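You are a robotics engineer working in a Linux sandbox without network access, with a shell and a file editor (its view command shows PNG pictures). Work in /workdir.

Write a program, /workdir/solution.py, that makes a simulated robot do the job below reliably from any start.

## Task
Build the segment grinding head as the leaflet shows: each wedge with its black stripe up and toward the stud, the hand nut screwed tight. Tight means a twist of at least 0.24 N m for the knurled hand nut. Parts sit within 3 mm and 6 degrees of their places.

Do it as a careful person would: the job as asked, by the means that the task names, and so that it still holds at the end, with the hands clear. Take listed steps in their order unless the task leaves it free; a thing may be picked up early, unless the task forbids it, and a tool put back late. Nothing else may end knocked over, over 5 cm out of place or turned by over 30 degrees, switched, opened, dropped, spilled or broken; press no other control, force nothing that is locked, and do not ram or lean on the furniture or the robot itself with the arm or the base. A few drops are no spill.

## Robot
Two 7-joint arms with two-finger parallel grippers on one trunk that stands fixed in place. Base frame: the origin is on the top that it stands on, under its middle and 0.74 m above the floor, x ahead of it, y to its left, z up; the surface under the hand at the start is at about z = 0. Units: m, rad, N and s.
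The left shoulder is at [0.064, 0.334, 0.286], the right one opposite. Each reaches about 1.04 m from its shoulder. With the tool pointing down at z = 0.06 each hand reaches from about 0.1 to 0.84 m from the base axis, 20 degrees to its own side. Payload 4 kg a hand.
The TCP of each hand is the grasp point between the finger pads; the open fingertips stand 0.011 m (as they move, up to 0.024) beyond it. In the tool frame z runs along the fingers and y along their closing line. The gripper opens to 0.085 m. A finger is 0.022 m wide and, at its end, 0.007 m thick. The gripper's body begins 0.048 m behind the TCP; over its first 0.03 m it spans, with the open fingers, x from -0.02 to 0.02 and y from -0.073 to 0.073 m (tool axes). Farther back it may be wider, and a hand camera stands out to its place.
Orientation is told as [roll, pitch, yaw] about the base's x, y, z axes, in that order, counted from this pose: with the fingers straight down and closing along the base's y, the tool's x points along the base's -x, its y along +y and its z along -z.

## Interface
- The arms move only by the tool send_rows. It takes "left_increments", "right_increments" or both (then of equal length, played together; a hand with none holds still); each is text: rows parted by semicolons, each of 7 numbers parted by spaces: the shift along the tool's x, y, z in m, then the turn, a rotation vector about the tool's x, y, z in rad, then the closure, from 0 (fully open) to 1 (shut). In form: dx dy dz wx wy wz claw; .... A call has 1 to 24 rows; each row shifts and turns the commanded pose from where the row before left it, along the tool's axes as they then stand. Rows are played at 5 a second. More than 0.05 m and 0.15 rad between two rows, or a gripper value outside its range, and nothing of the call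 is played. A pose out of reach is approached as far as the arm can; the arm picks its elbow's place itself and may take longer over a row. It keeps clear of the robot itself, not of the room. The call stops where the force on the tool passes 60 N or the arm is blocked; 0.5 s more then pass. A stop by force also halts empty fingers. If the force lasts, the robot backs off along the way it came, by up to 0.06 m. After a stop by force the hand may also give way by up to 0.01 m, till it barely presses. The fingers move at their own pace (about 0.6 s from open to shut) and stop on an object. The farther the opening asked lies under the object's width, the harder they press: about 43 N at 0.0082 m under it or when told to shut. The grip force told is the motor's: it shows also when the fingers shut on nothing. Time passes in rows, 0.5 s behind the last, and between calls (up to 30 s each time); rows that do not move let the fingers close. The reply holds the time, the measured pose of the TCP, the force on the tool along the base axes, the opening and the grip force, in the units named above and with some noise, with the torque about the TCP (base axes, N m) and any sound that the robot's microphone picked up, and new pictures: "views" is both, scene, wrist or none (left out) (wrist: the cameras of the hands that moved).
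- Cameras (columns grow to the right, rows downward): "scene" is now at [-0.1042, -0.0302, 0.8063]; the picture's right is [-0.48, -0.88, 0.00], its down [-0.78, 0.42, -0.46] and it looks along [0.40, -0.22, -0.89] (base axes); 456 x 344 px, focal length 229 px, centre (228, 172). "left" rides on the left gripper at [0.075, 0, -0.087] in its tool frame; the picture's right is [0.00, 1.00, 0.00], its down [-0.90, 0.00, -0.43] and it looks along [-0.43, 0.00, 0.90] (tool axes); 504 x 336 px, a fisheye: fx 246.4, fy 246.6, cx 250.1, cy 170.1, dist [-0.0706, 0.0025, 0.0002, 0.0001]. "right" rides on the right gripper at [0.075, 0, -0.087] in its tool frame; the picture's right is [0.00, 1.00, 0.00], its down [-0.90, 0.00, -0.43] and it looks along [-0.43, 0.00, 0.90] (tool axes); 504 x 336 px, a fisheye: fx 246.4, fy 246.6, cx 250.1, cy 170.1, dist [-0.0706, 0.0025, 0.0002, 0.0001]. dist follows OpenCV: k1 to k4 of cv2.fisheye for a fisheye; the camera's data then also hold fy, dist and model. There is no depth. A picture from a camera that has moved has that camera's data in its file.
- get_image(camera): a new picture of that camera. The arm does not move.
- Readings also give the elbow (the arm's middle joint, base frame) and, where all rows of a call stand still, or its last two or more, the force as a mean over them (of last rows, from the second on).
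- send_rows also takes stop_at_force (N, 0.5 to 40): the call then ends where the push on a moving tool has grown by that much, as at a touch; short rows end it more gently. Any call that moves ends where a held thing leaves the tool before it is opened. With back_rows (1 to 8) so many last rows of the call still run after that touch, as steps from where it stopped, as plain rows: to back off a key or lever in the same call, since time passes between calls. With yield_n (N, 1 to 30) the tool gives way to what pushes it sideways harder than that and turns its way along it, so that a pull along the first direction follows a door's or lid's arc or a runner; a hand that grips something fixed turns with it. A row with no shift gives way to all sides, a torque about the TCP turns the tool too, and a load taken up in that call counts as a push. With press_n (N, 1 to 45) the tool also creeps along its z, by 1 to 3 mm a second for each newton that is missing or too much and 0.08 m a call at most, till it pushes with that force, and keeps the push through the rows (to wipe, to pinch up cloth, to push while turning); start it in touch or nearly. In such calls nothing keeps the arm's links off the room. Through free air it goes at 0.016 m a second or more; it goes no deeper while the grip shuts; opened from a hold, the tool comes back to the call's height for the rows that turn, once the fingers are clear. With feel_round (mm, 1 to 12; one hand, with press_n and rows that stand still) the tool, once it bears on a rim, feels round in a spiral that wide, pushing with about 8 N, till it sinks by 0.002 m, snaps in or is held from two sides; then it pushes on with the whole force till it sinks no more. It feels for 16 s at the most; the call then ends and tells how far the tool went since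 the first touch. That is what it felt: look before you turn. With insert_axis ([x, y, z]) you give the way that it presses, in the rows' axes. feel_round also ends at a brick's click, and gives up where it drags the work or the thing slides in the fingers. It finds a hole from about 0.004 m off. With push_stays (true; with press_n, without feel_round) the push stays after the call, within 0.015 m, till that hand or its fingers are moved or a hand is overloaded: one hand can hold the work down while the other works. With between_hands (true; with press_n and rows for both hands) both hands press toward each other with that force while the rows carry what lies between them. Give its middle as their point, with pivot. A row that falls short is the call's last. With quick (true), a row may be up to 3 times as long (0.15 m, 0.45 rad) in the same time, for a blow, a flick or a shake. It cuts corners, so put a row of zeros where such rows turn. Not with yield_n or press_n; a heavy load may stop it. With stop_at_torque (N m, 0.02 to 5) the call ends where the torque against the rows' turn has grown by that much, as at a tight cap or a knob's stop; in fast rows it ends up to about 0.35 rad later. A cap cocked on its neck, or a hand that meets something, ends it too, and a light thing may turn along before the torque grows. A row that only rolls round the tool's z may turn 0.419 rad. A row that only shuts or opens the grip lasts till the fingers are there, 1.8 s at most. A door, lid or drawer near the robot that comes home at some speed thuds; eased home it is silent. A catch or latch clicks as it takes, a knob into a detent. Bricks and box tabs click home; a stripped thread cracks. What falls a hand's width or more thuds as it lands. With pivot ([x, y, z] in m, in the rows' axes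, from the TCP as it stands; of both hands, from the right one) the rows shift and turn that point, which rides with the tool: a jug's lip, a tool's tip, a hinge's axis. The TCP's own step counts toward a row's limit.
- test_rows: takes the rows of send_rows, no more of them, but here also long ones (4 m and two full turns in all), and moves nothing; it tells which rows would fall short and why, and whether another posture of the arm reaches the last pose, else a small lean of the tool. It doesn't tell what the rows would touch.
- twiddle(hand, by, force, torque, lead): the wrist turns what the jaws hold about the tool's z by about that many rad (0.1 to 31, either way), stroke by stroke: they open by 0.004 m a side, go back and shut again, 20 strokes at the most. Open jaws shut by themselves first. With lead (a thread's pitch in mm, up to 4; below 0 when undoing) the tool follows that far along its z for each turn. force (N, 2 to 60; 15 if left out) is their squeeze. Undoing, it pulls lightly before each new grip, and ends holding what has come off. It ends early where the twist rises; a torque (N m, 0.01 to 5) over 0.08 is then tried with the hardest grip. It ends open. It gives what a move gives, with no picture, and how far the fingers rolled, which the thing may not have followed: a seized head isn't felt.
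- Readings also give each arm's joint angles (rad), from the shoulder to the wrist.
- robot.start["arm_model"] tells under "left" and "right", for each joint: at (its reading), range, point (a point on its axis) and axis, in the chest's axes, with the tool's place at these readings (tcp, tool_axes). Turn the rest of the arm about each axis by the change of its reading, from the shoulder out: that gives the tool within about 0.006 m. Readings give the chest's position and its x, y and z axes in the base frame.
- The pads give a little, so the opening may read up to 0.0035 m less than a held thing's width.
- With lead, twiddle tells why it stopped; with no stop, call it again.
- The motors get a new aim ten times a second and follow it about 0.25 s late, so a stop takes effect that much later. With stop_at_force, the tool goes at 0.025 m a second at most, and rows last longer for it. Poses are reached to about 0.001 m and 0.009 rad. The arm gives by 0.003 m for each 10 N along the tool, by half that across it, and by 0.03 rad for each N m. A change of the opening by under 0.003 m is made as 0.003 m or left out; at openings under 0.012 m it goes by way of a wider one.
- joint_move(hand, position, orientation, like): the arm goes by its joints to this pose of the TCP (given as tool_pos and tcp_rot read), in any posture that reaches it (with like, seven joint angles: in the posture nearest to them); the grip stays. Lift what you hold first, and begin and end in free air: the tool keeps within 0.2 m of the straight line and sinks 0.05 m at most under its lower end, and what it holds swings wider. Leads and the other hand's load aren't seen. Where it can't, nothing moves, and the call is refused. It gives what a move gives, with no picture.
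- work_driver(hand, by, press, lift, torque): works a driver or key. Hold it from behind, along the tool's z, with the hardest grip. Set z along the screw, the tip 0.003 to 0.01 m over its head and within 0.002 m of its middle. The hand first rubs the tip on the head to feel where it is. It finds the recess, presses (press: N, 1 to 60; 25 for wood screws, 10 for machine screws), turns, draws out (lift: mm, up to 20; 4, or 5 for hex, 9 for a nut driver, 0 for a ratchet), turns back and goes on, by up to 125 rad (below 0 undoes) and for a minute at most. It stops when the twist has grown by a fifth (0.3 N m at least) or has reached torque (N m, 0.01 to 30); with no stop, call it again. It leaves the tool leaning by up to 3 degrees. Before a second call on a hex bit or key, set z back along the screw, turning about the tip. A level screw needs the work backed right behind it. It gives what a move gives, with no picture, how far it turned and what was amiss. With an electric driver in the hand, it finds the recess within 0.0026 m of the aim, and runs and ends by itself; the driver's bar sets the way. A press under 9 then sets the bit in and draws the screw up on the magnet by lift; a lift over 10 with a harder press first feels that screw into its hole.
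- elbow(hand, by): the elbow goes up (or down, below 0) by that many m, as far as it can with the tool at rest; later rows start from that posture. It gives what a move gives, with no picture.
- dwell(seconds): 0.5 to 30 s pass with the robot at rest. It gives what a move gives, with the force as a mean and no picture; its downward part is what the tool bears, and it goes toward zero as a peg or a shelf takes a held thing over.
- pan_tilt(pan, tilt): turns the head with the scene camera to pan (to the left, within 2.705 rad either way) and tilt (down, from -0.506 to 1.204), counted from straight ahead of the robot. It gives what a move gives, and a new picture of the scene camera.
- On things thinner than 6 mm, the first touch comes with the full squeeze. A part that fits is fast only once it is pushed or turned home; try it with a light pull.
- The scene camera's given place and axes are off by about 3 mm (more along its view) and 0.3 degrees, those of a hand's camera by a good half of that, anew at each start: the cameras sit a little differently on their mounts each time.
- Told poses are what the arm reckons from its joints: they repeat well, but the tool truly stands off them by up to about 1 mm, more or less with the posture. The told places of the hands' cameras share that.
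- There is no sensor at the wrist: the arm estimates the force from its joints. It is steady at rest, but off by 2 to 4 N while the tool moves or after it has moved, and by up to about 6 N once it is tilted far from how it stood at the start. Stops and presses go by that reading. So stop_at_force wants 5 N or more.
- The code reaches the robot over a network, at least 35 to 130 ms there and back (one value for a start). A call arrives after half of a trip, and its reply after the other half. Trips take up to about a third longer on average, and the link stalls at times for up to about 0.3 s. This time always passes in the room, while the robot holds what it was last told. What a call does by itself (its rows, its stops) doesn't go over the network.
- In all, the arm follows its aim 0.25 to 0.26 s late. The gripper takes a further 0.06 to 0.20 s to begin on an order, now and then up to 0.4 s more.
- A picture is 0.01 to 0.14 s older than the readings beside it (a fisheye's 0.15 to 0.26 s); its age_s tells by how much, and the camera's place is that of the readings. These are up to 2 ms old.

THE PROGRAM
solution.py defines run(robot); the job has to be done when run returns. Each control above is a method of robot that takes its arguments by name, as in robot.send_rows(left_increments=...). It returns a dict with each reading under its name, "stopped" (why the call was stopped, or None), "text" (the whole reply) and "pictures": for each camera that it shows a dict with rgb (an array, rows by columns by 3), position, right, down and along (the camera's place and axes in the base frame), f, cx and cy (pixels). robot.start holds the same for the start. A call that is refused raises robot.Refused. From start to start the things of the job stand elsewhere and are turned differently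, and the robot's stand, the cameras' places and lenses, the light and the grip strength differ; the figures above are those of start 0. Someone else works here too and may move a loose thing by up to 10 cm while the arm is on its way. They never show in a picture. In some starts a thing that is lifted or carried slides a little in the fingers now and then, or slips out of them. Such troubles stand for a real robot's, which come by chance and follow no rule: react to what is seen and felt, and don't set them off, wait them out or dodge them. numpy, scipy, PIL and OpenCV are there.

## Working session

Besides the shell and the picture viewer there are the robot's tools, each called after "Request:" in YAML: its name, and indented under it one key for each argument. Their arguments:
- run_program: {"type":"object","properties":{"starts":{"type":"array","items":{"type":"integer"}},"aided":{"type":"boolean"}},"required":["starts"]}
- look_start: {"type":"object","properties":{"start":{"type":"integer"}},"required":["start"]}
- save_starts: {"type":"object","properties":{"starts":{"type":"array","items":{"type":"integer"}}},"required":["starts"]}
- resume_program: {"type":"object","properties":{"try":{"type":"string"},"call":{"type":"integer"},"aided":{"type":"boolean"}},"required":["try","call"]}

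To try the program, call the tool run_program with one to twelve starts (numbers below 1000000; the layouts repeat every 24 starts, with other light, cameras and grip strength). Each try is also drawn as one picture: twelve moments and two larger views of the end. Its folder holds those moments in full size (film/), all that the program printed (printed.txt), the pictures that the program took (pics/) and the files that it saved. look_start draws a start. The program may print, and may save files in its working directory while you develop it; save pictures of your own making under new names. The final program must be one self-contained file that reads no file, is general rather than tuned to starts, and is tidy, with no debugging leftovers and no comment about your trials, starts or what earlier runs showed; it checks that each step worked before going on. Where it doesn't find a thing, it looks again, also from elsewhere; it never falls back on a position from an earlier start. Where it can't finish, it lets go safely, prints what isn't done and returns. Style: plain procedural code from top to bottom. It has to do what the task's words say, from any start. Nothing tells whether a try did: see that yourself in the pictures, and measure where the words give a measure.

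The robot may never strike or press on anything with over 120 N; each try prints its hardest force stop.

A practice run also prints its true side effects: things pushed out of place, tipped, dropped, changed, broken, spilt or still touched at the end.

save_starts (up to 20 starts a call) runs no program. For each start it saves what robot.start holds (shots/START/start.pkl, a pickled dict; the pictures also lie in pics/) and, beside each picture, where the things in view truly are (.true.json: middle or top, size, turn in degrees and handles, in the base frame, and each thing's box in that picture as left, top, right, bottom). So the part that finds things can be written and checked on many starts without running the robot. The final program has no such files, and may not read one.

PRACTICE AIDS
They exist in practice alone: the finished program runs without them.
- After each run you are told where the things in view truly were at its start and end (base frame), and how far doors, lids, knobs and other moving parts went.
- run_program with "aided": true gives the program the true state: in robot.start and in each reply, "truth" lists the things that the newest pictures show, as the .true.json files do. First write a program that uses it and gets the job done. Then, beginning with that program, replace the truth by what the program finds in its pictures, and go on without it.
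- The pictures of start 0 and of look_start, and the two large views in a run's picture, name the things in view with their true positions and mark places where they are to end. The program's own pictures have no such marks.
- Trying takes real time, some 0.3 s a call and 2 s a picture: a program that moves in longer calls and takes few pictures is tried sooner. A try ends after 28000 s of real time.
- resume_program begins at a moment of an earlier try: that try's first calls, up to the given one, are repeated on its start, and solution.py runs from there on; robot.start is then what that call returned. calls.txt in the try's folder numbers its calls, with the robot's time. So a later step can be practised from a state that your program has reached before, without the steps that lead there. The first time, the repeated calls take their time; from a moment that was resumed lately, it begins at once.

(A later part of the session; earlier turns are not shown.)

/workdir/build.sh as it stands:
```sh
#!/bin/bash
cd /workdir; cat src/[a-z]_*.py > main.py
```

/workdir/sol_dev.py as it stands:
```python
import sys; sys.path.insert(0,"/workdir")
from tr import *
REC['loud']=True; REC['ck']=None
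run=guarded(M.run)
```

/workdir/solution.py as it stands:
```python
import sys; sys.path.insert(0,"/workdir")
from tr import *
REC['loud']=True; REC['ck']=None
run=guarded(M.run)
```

```bash
cd /workdir; ./build.sh; cp sol_dev.py solution.py; cat src/a_base.py src/b_move.py
```

```text
"""Builds the segment grinding head: pins, sleeve, wedges, clamp disc, segments, hand nut.

Poses are 4 x 4 matrices in the base frame. The bench frame has its origin under the head's
stud, x toward the leaflet and y to the left. Lengths are in metres, angles in radians.
"""
import cv2
import numpy as np
from scipy import ndimage
from scipy.spatial import ConvexHull, cKDTree
from scipy.spatial.transform import Rotation

HANDS = ("left", "right")
OPEN = 0.085
DOWN = np.diag([-1.0, 1.0, -1.0])
UP = np.array([0.0, 0.0, 1.0])
LENS = np.array([0.075, 0.0, -0.087])

HEAD_TOP, HEAD_RADIUS = 0.056, 0.093
SLOT_OUTER, SLOT_MIDDLE, SLOT_INNER = 0.0813, 0.0627, 0.0479
SEGMENT_SLOT, WEDGE_SLOT = 0.0255, 0.0156
HOLE_PITCH, HOLE_RADIUS = 0.032, 0.0052
STUD_TOP, STUD_RADIUS, THREAD_PITCH, THREAD_LENGTH = 0.108, 0.006, 0.00175, 0.0106
WEDGE_HALF, WEDGE_SLOPE = 0.0079, np.radians(7)
PLATE, BOSS = 0.009, 0.019
POCKET_FLOOR, WEDGE_PITCH, WEDGE_TOP, PIN_TOP = 0.0355, 0.054, 0.070, 0.085

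LINK = {}     # the robot and its newest readings
ARMS = {}     # per hand: kinematics, commanded pose, asked opening, held part
CAMERAS = {}  # per camera: white balance, mount correction, rays
WORLD = {}    # bench frame, racks, parts, kept pictures


# ---------------------------------------------------------------- geometry

def turn(axis, angle):
    """Rotation matrices about a coordinate axis (0, 1 or 2)."""
    angle = np.asarray(angle, float)
    i, j = (axis + 1) % 3, (axis + 2) % 3
    R = np.zeros(angle.shape + (3, 3))
    R[..., axis, axis] = 1
    R[..., i, i] = R[..., j, j] = np.cos(angle)
    R[..., j, i] = np.sin(angle)
    R[..., i, j] = -np.sin(angle)
    return R


def spin(vector):
    """Rotation matrices of rotation vectors."""
    vector = np.asarray(vector, float)
    return Rotation.from_rotvec(vector.reshape(-1, 3)).as_matrix().reshape(vector.shape + (3,))


def pose(p=(0, 0, 0), R=np.eye(3)):
    p, R = np.asarray(p, float), np.asarray(R, float)
    T = np.zeros(np.broadcast_shapes(p.shape[:-1], R.shape[:-2]) + (4, 4))
    T[..., :3, :3], T[..., :3, 3], T[..., 3, 3] = R, p, 1
    return T


def inverse(T):
    R = np.swapaxes(T[..., :3, :3], -1, -2)
    return pose(-(R @ T[..., :3, 3:])[..., 0], R)


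def carry(T, points):
    return np.asarray(points) @ np.swapaxes(T[..., :3, :3], -1, -2) + T[..., None, :3, 3]


def shifted(T, by):
    return pose(T[..., :3, 3] + by, T[..., :3, :3])


def difference(A, B):
    """Distance and angle between two poses."""
    cosine = ((A[..., :3, :3] * B[..., :3, :3]).sum((-1, -2)) - 1) / 2
    return norm(A[..., :3, 3] - B[..., :3, 3]), np.arccos(np.clip(cosine, -1, 1))


def norm(v):
    return np.sqrt((np.asarray(v) ** 2).sum(-1))


def wrap(angle):
    return (angle + np.pi) % (2 * np.pi) - np.pi


def lean_of(axis):
    """Rotation vector of the shortest turn from straight up to an axis."""
    side = np.cross(UP, axis) + [1e-12, 0, 0]
    return side / (norm(side) + 1e-30) * np.arctan2(norm(side), axis[2])


def grid(*axes):
    return np.stack(np.meshgrid(*axes, indexing="ij"), -1).reshape(-1, len(axes)).astype(float)


def box(T, size):
    return T, np.array(size) / 2, 0.0


def cylinder(T, radius, height):
    return T, np.array([0, 0, height / 2]), radius


def rod(a, b, radius):
    """A cylinder round the line from a to b that also covers both ends."""
    length = norm(b - a)
    return cylinder(pose((a + b) / 2, spin(lean_of((b - a) / length))), radius, length + 1.7 * radius)


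def distance(solid, points):
    """Signed distance of points from a box or a cylinder."""
    T, half, radius = solid
    d = np.abs((points - T[:3, 3]) @ T[:3, :3]) - half
    flat = np.hypot(np.maximum(d[..., 0], 0), np.maximum(d[..., 1], 0)) - radius
    flat += np.minimum(np.maximum(d[..., 0], d[..., 1]), 0)
    return np.hypot(np.maximum(flat, 0), np.maximum(d[..., 2], 0)) + np.minimum(np.maximum(flat, d[..., 2]), 0)


def ray_range(solid, origin, rays):
    """How far each ray runs to a solid; inf where it misses."""
    T, half, radius = solid
    o, d = (origin - T[:3, 3]) @ T[:3, :3], rays @ T[:3, :3] + 1e-9
    a, b = (-half - o) / d, (half - o) / d
    near, far = np.minimum(a, b), np.maximum(a, b)
    if radius:
        square = d[..., 0] ** 2 + d[..., 1] ** 2
        middle = -(d[..., :2] @ o[:2]) / square
        root = middle ** 2 - (o[:2] @ o[:2] - radius ** 2) / square
        chord = np.sign(root) * np.sqrt(np.abs(root))
        near[..., :2], far[..., :2] = (middle - chord)[..., None], (middle + chord)[..., None]
    near, far = near.max(-1), far.min(-1)
    return np.where((near < far) & (near > 0), near, np.inf)


def clearance(centres, radii, solids):
    """Least gap between each set of balls and the solids, counted up to 0.05."""
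    gap = np.full(centres.shape[:-1], 0.05)
    radii = np.broadcast_to(radii, gap.shape)
    for solid in solids:
        T, half, radius = solid
        extent = np.abs(T[:3, :3]) @ (half + [radius, radius, 0]) + 0.05 + radii.max(initial=0)
        near = np.abs(centres[..., 2] - T[2, 3]) < extent[2]
        near &= np.abs(centres[..., 1] - T[1, 3]) < extent[1]
        near &= np.abs(centres[..., 0] - T[0, 3]) < extent[0]
        gap[near] = np.minimum(gap[near], distance(solid, centres[near]) - radii[near])
    return gap.min(-1)


# ---------------------------------------------------------------- the robot's body

def read_arm(hand, start):
    """Takes the arm's joints back to zero, where its axes are z, y, z, y, z, y, z."""
    model = start["arm_model"][hand]
    points, axes = np.array(model["point"] + [model["tcp"]]), np.array(model["axis"])
    for i, angle in enumerate(model["at"]):
        R = spin(-axes[i] / norm(axes[i]) * angle)
        points[i + 1:] = (points[i + 1:] - points[i]) @ R.T + points[i]
        axes[i + 1:] = axes[i + 1:] @ R.T
    points += start["chest position"]
    ARMS[hand] = {"points": points, "signs": np.sign(axes.sum(1)), "limits": np.array(model["range"]),
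                  "shoulder": np.array([*points[0, :2], points[1, 2]]),
                  "aim": tool(hand), "opening": OPEN, "part": None}


def tool(hand):
    R = Rotation.from_euler("xyz", LINK["now"][hand + "_tcp_rot"]).as_matrix() @ DOWN
    return pose(LINK["now"][hand + "_tool_pos"], R)


def joints(hand):
    return np.array(LINK["now"][hand + "_joint angles"])


def width(hand):
    return LINK["now"][hand + "_gripper_width"]


def other(hand):
    return HANDS[hand == "left"]


def forward(hand, q):
    """The joints' places and the tool's pose."""
    arm = ARMS[hand]
    q = q * arm["signs"]
    R, places = np.eye(3), [np.broadcast_to(arm["points"][0], q.shape[:-1] + (3,))]
    for i, link in enumerate(np.diff(arm["points"], axis=0)):
        R = R @ turn(1 if i % 2 else 2, q[..., i])
        places.append(places[-1] + R @ link)
    return np.stack(places, -2), pose(places[-1], R * [-1, -1, 1])


def zyz(R, flip):
    """Angles about z, y and z that make R; of the two sets, flip (1 or -1) picks one."""
    return (np.arctan2(flip * R[..., 1, 2], flip * R[..., 0, 2]), flip * np.arccos(np.clip(R[..., 2, 2], -1, 1)),
            np.arctan2(flip * R[..., 2, 1], -flip * R[..., 2, 0]))


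def toward(direction):
    return turn(2, np.arctan2(direction[..., 1], direction[..., 0])) @ turn(1, np.arccos(direction[..., 2]))


def backward(hand, T, swivel):
    """Joint angles for tool poses, with the elbow swung out by swivel."""
    arm = ARMS[hand]
    upper, lower, last = np.diff(arm["points"][1::2, 2])
    wrist = T[..., :3, 3] - last * T[..., :3, 2] - arm["shoulder"]
    for _ in range(2):
        reach = norm(wrist)
        bend = np.arccos(np.clip((reach ** 2 - upper ** 2 - lower ** 2) / (2 * upper * lower), -1, 1))
        lift = np.arctan2(lower * np.sin(bend), upper + lower * np.cos(bend))
        A = toward(wrist / reach[..., None]) @ turn(2, swivel) @ turn(1, -lift)
        B = np.swapaxes(A @ turn(1, bend), -1, -2) @ (T[..., :3, :3] * [-1, -1, 1])
        angles = *zyz(A, np.where(A[..., 2, 0] < 0, 1, -1)), bend, *zyz(B, np.where(B[..., 0, 2] > 0, 1, -1))
        q = np.stack(np.broadcast_arrays(*angles), -1) * arm["signs"]
        wrist = wrist + T[..., :3, 3] - forward(hand, q)[1][..., :3, 3]
    return q


def swivel_of(hand, q):
    places = forward(hand, q)[0] - ARMS[hand]["shoulder"]
    elbow = places[3] @ toward(places[5] / norm(places[5]))
    return np.arctan2(-elbow[1], -elbow[0])


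def within_limits(hand, q, margin=0.08):
    low, high = ARMS[hand]["limits"].T
    inside = ((q > low + margin * np.array([1, 1, 1, 4, 1, 1, 1])) & (q < high - margin * np.array([1, 1, 1, 0.5, 1, 1, 2])))
    return inside.all(-1)


def tip_length(opening):
    """How far the fingertips stand beyond the TCP; they swing on an arc."""
    return np.sqrt(0.0571 ** 2 - (opening / 2 - 0.005) ** 2) - 0.0326


def hand_balls(opening):
    """The gripper, its camera and the wrist as balls (x, y, z, radius) in the tool frame."""
    side, tip, shut = opening / 2, tip_length(opening), OPEN - opening
    knuckle = np.array([0.063 - 0.1 * shut, -0.086 + 0.33 * shut])
    heel = np.array([side + 0.024, tip - 0.055])
    finger = [grid([-0.0075, 0, 0.0075], [side + 0.0037], tip - np.arange(0.004, 0.04, 0.0077), [0.004]),
              grid([-0.011, 0.011], [side, side + 0.0075], [tip], [0]),
              grid([-0.008, 0.008], [side + 0.009], [tip - 0.045], [0.009]),
              grid([-0.009, 0.009], [side / 2 + 0.011], [tip / 2 - 0.063], [0.012])]
    finger += [grid([-0.008, 0.008], *(heel + t * (knuckle - heel))[:, None], [0.011]) for t in (0, 0.5, 1)]
    finger += [[[0, 0.016, -0.067, 0.02], [0, 0.028, -0.09, 0.022], [-0.042, 0.008, -0.093, 0.017],
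                [-0.042, 0.008, -0.11, 0.017], [0.083, 0.009, -0.098, 0.021], [0.06, 0.022, -0.152, 0.027]]]
    finger = np.vstack(finger)
    body = grid([0], [0], [-0.13, -0.165, -0.2, -0.24, -0.28], [0.047])
    return np.vstack([finger, finger * [1, -1, 1, 1], [[0.055, 0, -0.112, 0.014]], body])


def arm_solids(hand):
    """The arm as it stands, from the shoulder to the fingertips."""
    places, T = forward(hand, joints(hand))
    return [rod(places[1], places[3], 0.06), rod(places[3], places[5], 0.055), rod(places[5], places[7], 0.045),
            box(T @ pose([0.022, 0, -0.075]), [0.16, 0.15, 0.2])]


def trunk_solids():
    """The parts of the robot that never move: the arms' pedestals and the camera post."""
    solids = [cylinder(pose([0, 0, 0.03]), 0.05, 0.06), box(pose([-0.04, 0, 0.065]), [0.18, 0.066, 0.035]),
              box(pose([-0.065, 0, 0.45], turn(1, -0.15)), [0.06, 0.04, 0.78])]
    for hand in HANDS:
        shoulder = ARMS[hand]["shoulder"]
        solids += [cylinder(pose(shoulder * [1, 1, 0.5]), 0.05, shoulder[2]), cylinder(pose(shoulder), 0.066, 0.11)]
    return solids


def arm_gap(hand, q, solids):
    """Least gap of the arm's links from the solids, and of its hand from its upper arm."""
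    places, T = forward(hand, q)
    share = np.linspace(0, 1, 5)[:, None]
    shoulder, elbow, wrist = (places[..., i:i + 1, :] for i in (1, 3, 5))
    links = np.concatenate([(shoulder + share * (elbow - shoulder))[..., 2:, :],
                            (elbow + share * (wrist - elbow))[..., 1:, :]], -2)
    gap = clearance(links, np.array([0.05, 0.055, 0.07, 0.06, 0.05, 0.05, 0.06]), solids)
    balls = hand_balls(OPEN)
    balls = balls[balls[:, 3] > 0.02]
    centres, upper = carry(T, balls[:, :3]) - shoulder, elbow - shoulder
    along = np.clip((centres * upper).sum(-1) / (upper ** 2).sum(-1), 0, 1)
    return np.minimum(gap, (norm(centres - along[..., None] * upper) - balls[:, 3] - 0.055).min(-1))


# ---------------------------------------------------------------- what stands in the room

EASEL, LEAFLET_WIDTH = pose(R=turn(1, 0.57)), 0.42


def backdrop_solids():
    """The wall, the leaflets and the neighbouring job's things."""
    bench = WORLD["bench"]
    return [box(bench @ pose([0.89, 0, 0.5]), [1, 4, 3]),
            box(bench @ pose([0.05, 0.985, 0.025]), [0.4, 1.0, 0.05]),
            box(bench @ pose([0.05, 1.04, 0.06]), [0.4, 0.92, 0.12]),
            box(bench @ pose([0.16, 0.85, 0]) @ EASEL @ pose([0.1, 0, 0.155]), [0.2, 0.56, 0.31]),
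            box(bench @ pose(WORLD["leaflet"]) @ EASEL @ pose([0.1, 0, 0.155]), [0.2, LEAFLET_WIDTH + 0.016, 0.31])]


def head_solids():
    bench = WORLD["bench"]
    return [box(bench @ pose([0, 0, 0.005]), [0.17, 0.17, 0.012]),
            cylinder(bench @ pose([0, 0, HEAD_TOP / 2]), HEAD_RADIUS, HEAD_TOP),
            cylinder(bench @ pose([0, 0, STUD_TOP / 2]), STUD_RADIUS, STUD_TOP)]


def bench_solids():
    return backdrop_solids() + head_solids()


def forget(part, point):
    """Marks a part as missing; it was last known near the point."""
    part.update(pose=None, place=None, last=point * [1, 1, 0])


def solids_for(parts):
    return [solid for part in parts if part["pose"] is not None for solid in solids_of(part["kind"], part["pose"])]


def part_solids(leave_out=()):
    return solids_for(part for part in WORLD["parts"] if not any(part is p for p in leave_out))


def obstacles(hand, leave_out=()):
    """What a hand has to keep off. If the other one is still at work, it is counted as parked, with its upper arm upright."""
    table, shoulder = box(pose([0, 0, WORLD["floor"] - 0.5]), [4, 4, 1]), ARMS[other(hand)]["shoulder"]
    parked = [rod(shoulder, shoulder + 0.42 * UP, 0.08)] if LINK["busy"] == other(hand) else arm_solids(other(hand))
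    return [table] + trunk_solids() + bench_solids() + part_solids(leave_out) + parked


def load_balls(hand):
    """The hand and what it holds, as balls in the tool frame."""
    arm = ARMS[hand]
    balls = hand_balls(OPEN if arm["part"] is None else width(hand))
    if arm["part"] is None:
        return np.vstack([balls, hand_balls(arm["opening"])])
    corners = carry(arm["grip"], KINDS[arm["part"]["kind"]]["skin"])
    return np.vstack([balls, np.c_[corners, np.full(len(corners), 0.003)]])


def hand_gap(T, balls, solids):
    return clearance(carry(T, balls[:, :3]), balls[:, 3], solids)


# ---------------------------------------------------------------- moving

def note(reply, hand):
    """Keeps a reply's readings. Tells whether the hand got where it was sent."""
    LINK["now"] = reply
    off, turned = difference(ARMS[hand]["aim"], tool(hand))
    arrived = reply["stopped"] is None and off < 0.003 and turned < 0.02
    if reply["stopped"] is not None or "as far as the arm can" in reply["text"]:
        ARMS[hand]["aim"] = tool(hand)
    if ARMS[hand]["part"] is not None and width(hand) < 0.004:
        forget(ARMS[hand]["part"], tool(hand)[:3, 3])
        ARMS[hand]["part"] = None
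    return arrived


def rows_for(hand, poses):
    steps = inverse(np.concatenate([ARMS[hand]["aim"][None], poses[:-1]])) @ poses
    rows = np.c_[steps[:, :3, 3], Rotation.from_matrix(steps[:, :3, :3]).as_rotvec(),
                 np.full(len(poses), np.clip(1 - ARMS[hand]["opening"] / OPEN, 0, 1))]
    return {hand + "_increments": "; ".join(" ".join(f"{v:.6f}" for v in row) for row in rows)}


def line(A, B, step=0.04):
    """Poses on the straight way from A to B, without A."""
    off, turned = difference(A, B)
    count = int(max(off / step, turned / 0.13)) + 1
    share = np.arange(1, count + 1)[:, None] / count
    vector = Rotation.from_matrix(A[:3, :3].T @ B[:3, :3]).as_rotvec()
    return pose(A[:3, 3] + share * (B[:3, 3] - A[:3, 3]), A[:3, :3] @ spin(share * vector))


def in_reach(hand, poses):
    """Asks the robot whether it can follow these poses from where it stands."""
    some = poses[np.unique(np.linspace(0, len(poses) - 1, 24).round().astype(int))]
    try:
        return LINK["robot"].test_rows(**rows_for(hand, some))["text"].startswith("every row is in reach")
    except LINK["robot"].Refused:
        return False


def follow(hand, poses, **options):
    for first in range(0, len(poses), 24):
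        rows = rows_for(hand, poses[first:first + 24])
        ARMS[hand]["aim"] = poses[first:first + 24][-1]
        reply = LINK["robot"].send_rows(**rows, **options)
        arrived = note(reply, hand)
        if "left the tool" in (reply["stopped"] or ""):
            note(LINK["robot"].dwell(seconds=1.5), hand)
        if reply["stopped"] is not None or "as far as the arm can" in reply["text"]:
            return False
    return arrived


def move(hand, T, step=0.04, **options):
    return follow(hand, line(ARMS[hand]["aim"], T, step), **options)


def steer(hand, T, **options):
    """Moves to T, making up for how far the tool now stands off its aim."""
    lag = inverse(tool(hand)) @ ARMS[hand]["aim"]
    off, turned = difference(lag, np.eye(4))
    return move(hand, T @ lag if off < 0.003 and turned < 0.02 else T, **options)


def rest(hand, rows=1, **options):
    follow(hand, np.array([ARMS[hand]["aim"]] * rows), **options)


def set_opening(hand, opening):
    ARMS[hand]["opening"] = opening
    rest(hand)


def swing_joints(hand, T, q):
    angles = Rotation.from_matrix(T[:3, :3] @ DOWN).as_euler("xyz")
    try:
        reply = LINK["robot"].joint_move(hand=hand, position=T[:3, 3].tolist(), orientation=angles.tolist(), like=q.tolist())
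    except LINK["robot"].Refused:
        return False
    ARMS[hand]["aim"] = T
    return note(reply, hand)


def polar(hand, T):
    """A tool pose seen from the arm's pedestal: bearing, radius, height, lean (2) and roll."""
    x, y = T[:2, 3] - ARMS[hand]["shoulder"][:2]
    R = turn(2, -np.arctan2(y, x)) @ T[:3, :3] @ DOWN
    lean = lean_of(R[:, 2])
    rolled = spin(-lean) @ R
    return np.array([np.arctan2(y, x), np.hypot(x, y), T[2, 3], *lean[:2], np.arctan2(rolled[1, 0], rolled[0, 0])])


def from_polar(hand, values):
    bearing, radius, height, lean_x, lean_y, roll = np.moveaxis(values, -1, 0)
    foot = ARMS[hand]["shoulder"]
    p = np.stack([foot[0] + radius * np.cos(bearing), foot[1] + radius * np.sin(bearing), height], -1)
    return pose(p, turn(2, bearing) @ spin(np.stack([lean_x, lean_y, 0 * roll], -1)) @ turn(2, roll) @ DOWN)


def winding(hand, q):
    """How far the wrist is wound up, counted like the roll of polar."""
    q = q * ARMS[hand]["signs"]
    return -(q[..., 4] + q[..., 6])


def path_is_free(gaps):
    """A way may begin and end near things, but has to keep well off them in between."""
    share = np.linspace(0, 1, gaps.shape[-1])
    ends = np.minimum(gaps[..., :1] + 0.1 * share, gaps[..., -1:] + 0.1 * (1 - share)) - 0.002
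    return (gaps >= np.minimum(ends, 0.025)).all(-1)


def arcs(hand, T, q):
    """Free ways to a pose that curve round the arm's pedestal, the shortest first."""
    now = joints(hand)
    a, b = polar(hand, ARMS[hand]["aim"]), polar(hand, T)
    wound = winding(hand, q) - winding(hand, now)
    b[5] = a[5] + wound + wrap(b[5] - a[5] - wound)
    share = np.linspace(0, 1, 41)[:, None]
    swivel = swivel_of(hand, now) + share[:, 0] * (swivel_of(hand, q) - swivel_of(hand, now))
    balls, solids = load_balls(hand), obstacles(hand)
    bulges = grid([0, 0.07, -0.07, 0.15, -0.15], [0, 0.04, 0.09, 0.16, 0.25])
    for out, up in bulges[np.argsort(norm(bulges * [1.5, 1]))]:
        values = a + share * (b - a) + np.sin(np.pi * share) ** 0.7 * [0, out, up, 0, 0, 0]
        poses = from_polar(hand, values)
        angles = backward(hand, poses, swivel)
        bend = angles[3:-3, 3]
        if bend.max() > 2.52 or bend.min() < 0.2 or values[:, 1].min() < 0.05:
            continue
        if path_is_free(hand_gap(poses, balls, solids)) and path_is_free(arm_gap(hand, angles, solids)):
            off, turned = difference(poses[:-1], poses[1:])
            rows = np.r_[0, np.cumsum(np.maximum(off / 0.045, turned / 0.135) + 1e-6)]
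            at = np.linspace(0, rows[-1], int(rows[-1]) + 2)[1:]
            yield from_polar(hand, np.stack([np.interp(at, rows, column) for column in values.T], -1))


def joint_path(hand, goal):
    """Postures that lead to a goal by free, straight moves of the joints. Trees of moves grow from both ends till they meet."""
    ends, balls, solids = np.array([joints(hand), goal]), load_balls(hand), obstacles(hand)
    weights, random = np.array([1, 1, 0.7, 0.7, 0.4, 0.5, 0.2]), np.random.default_rng(0)

    def gaps(q):
        return np.minimum(hand_gap(forward(hand, q)[1], balls, solids), arm_gap(hand, q, solids))

    def farthest(a, b):
        q = np.linspace(a, b, int(norm((b - a) * weights) / 0.07) + 2)
        free = gaps(q) >= np.minimum((at_ends + 0.05 * norm((q[:, None] - ends) * weights)).min(1), 0.025)
        return b if free.all() else q[max(free.argmin() - 2, 0)]

    def grow(tree, target):
        branch = min(tree, key=lambda branch: norm((branch[-1] - target) * weights))
        tree.append(branch + [farthest(branch[-1], target)])
        return tree[-1][-1]

    at_ends, trees = gaps(ends) - 0.002, [[[end]] for end in ends]
    for k in range(200):
        target = ends[0] + random.uniform() * (goal - ends[0]) + random.normal(size=7) * min(0.15 + k / 60, 1) * 0.7
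        tip = grow(trees[k % 2], np.clip(target, *(ARMS[hand]["limits"] * 0.92).T))
        if grow(trees[1 - k % 2], tip) is tip:
            left, path = trees[0][-1] + trees[1][-1][::-1], [ends[0]]
            while left:
                last = next(i for i in range(len(left) - 1, -1, -1) if i == 0 or farthest(path[-1], left[i]) is left[i])
                path, left = path + [left[last]], left[last + 1:]
            return np.concatenate([np.linspace(a, b, int(np.abs(b - a)[:6].max() / 1.1) + 2)[1:] for a, b in zip(path, path[1:])])
    return None


def travel(hand, T, q):
    """Takes the hand through free air to the pose T, in about the posture q."""
    load = ARMS[hand]["part"]
    for tried, poses in enumerate(arcs(hand, T, q)):
        if in_reach(hand, poses):
            follow(hand, poses)
            break
        if tried == 2:
            break
    if ARMS[hand]["part"] is not load:
        return False
    now = joints(hand)
    off, turned = difference(tool(hand), T)
    if off < 0.004 and turned < 0.03:
        if abs(swivel_of(hand, now) - swivel_of(hand, q)) < 0.35 and np.abs(now - q)[4:].max() < 0.9:
            return True
    path = joint_path(hand, q)
    if path is None or not all(swing_joints(hand, forward(hand, via)[1], via) for via in path[:-1]):
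        return False
    return swing_joints(hand, T, q)


SWIVELS = np.array([0, 0.3, -0.3, 0.6, -0.6, 0.95, -0.95])


def posture_for(hand, T, solids):
    """For tool poses in runs (runs x steps): the posture at each run's first pose, and its cost."""
    q = backward(hand, T[:, None], SWIVELS[:, None])
    fine = within_limits(hand, q).all(-1) & (np.abs(q[..., 5]).min(-1) > 0.15)
    fine &= np.abs(q[..., 4:] - q[..., :1, 4:]).max((-1, -2)) < 1.2
    if fine.any():
        fine[fine] = arm_gap(hand, q[fine], solids).min(-1) > 0.008
    strain = np.clip(0.45 - np.abs(q[..., 5]), 0, 1) * 3 + np.clip(q[..., 3] - 2.4, 0, 1) * 6 + np.clip(0.7 - q[..., 3], 0, 1) * 2
    wrist = T[:, 0, :3, 3] - 0.25 * T[:, 0, :3, 2] - ARMS[hand]["shoulder"]
    behind_post = (wrist[:, 0] < 0) & (wrist[:, 1] * ARMS[hand]["shoulder"][1] < 0)
    cost = np.where(fine, np.abs(SWIVELS) + strain.max(-1) + 3 * behind_post[:, None], np.inf)
    best = cost.argmin(1)
    return q[np.arange(len(T)), best, 0], cost.min(1)


def effort(hand, T, q):
    """About how many seconds it takes to get to these poses and postures."""
    off = norm(T[..., :3, 3] - tool(hand)[:3, 3])
    return 4 * off + 1.4 * np.abs(q - joints(hand))[..., 4:].max(-1)


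def go_to_best(hand, poses, costs, gap=0.02, limit=np.inf):
    """Goes to the cheapest of these poses that is free and in reach."""
    balls, solids = load_balls(hand), obstacles(hand)
    order = np.argsort(costs)
    order = order[costs[order] < limit]
    for first in range(0, len(order), 250):
        some = order[first:first + 250]
        some = some[hand_gap(poses[some], balls, solids) > gap]
        if len(some):
            q, strain = posture_for(hand, poses[some, None], solids)
            total = costs[some] + strain + 0.1 * effort(hand, poses[some], q)
            for i in np.argsort(total)[:3]:
                if np.isfinite(total[i]) and travel(hand, poses[some[i]], q[i]):
                    return True
    return False


def park(hand):
    """Takes an arm up and swings it outward from the head, as far as the room allows."""
    bearings = np.linspace(polar(hand, WORLD["bench"])[0], 1.7 * np.sign(ARMS[hand]["shoulder"][1]), 10)
    poses = from_polar(hand, grid(bearings, [0.3, 0.24], [0.45], [0], [0], np.arange(-3, 3.2, 0.5))).reshape(10, -1, 4, 4)
    free = np.logical_and.accumulate(hand_gap(poses, hand_balls(OPEN), backdrop_solids()).max(1) > 0.04)
    return any(go_to_best(hand, some, -3 * norm(some[:, :2, 3] - ARMS[hand]["shoulder"][:2]), gap=0.04) for some in poses[free][::-1])


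def take_turn(hand):
    if LINK["busy"] != hand:
        park(other(hand))
        LINK["busy"] = hand
```

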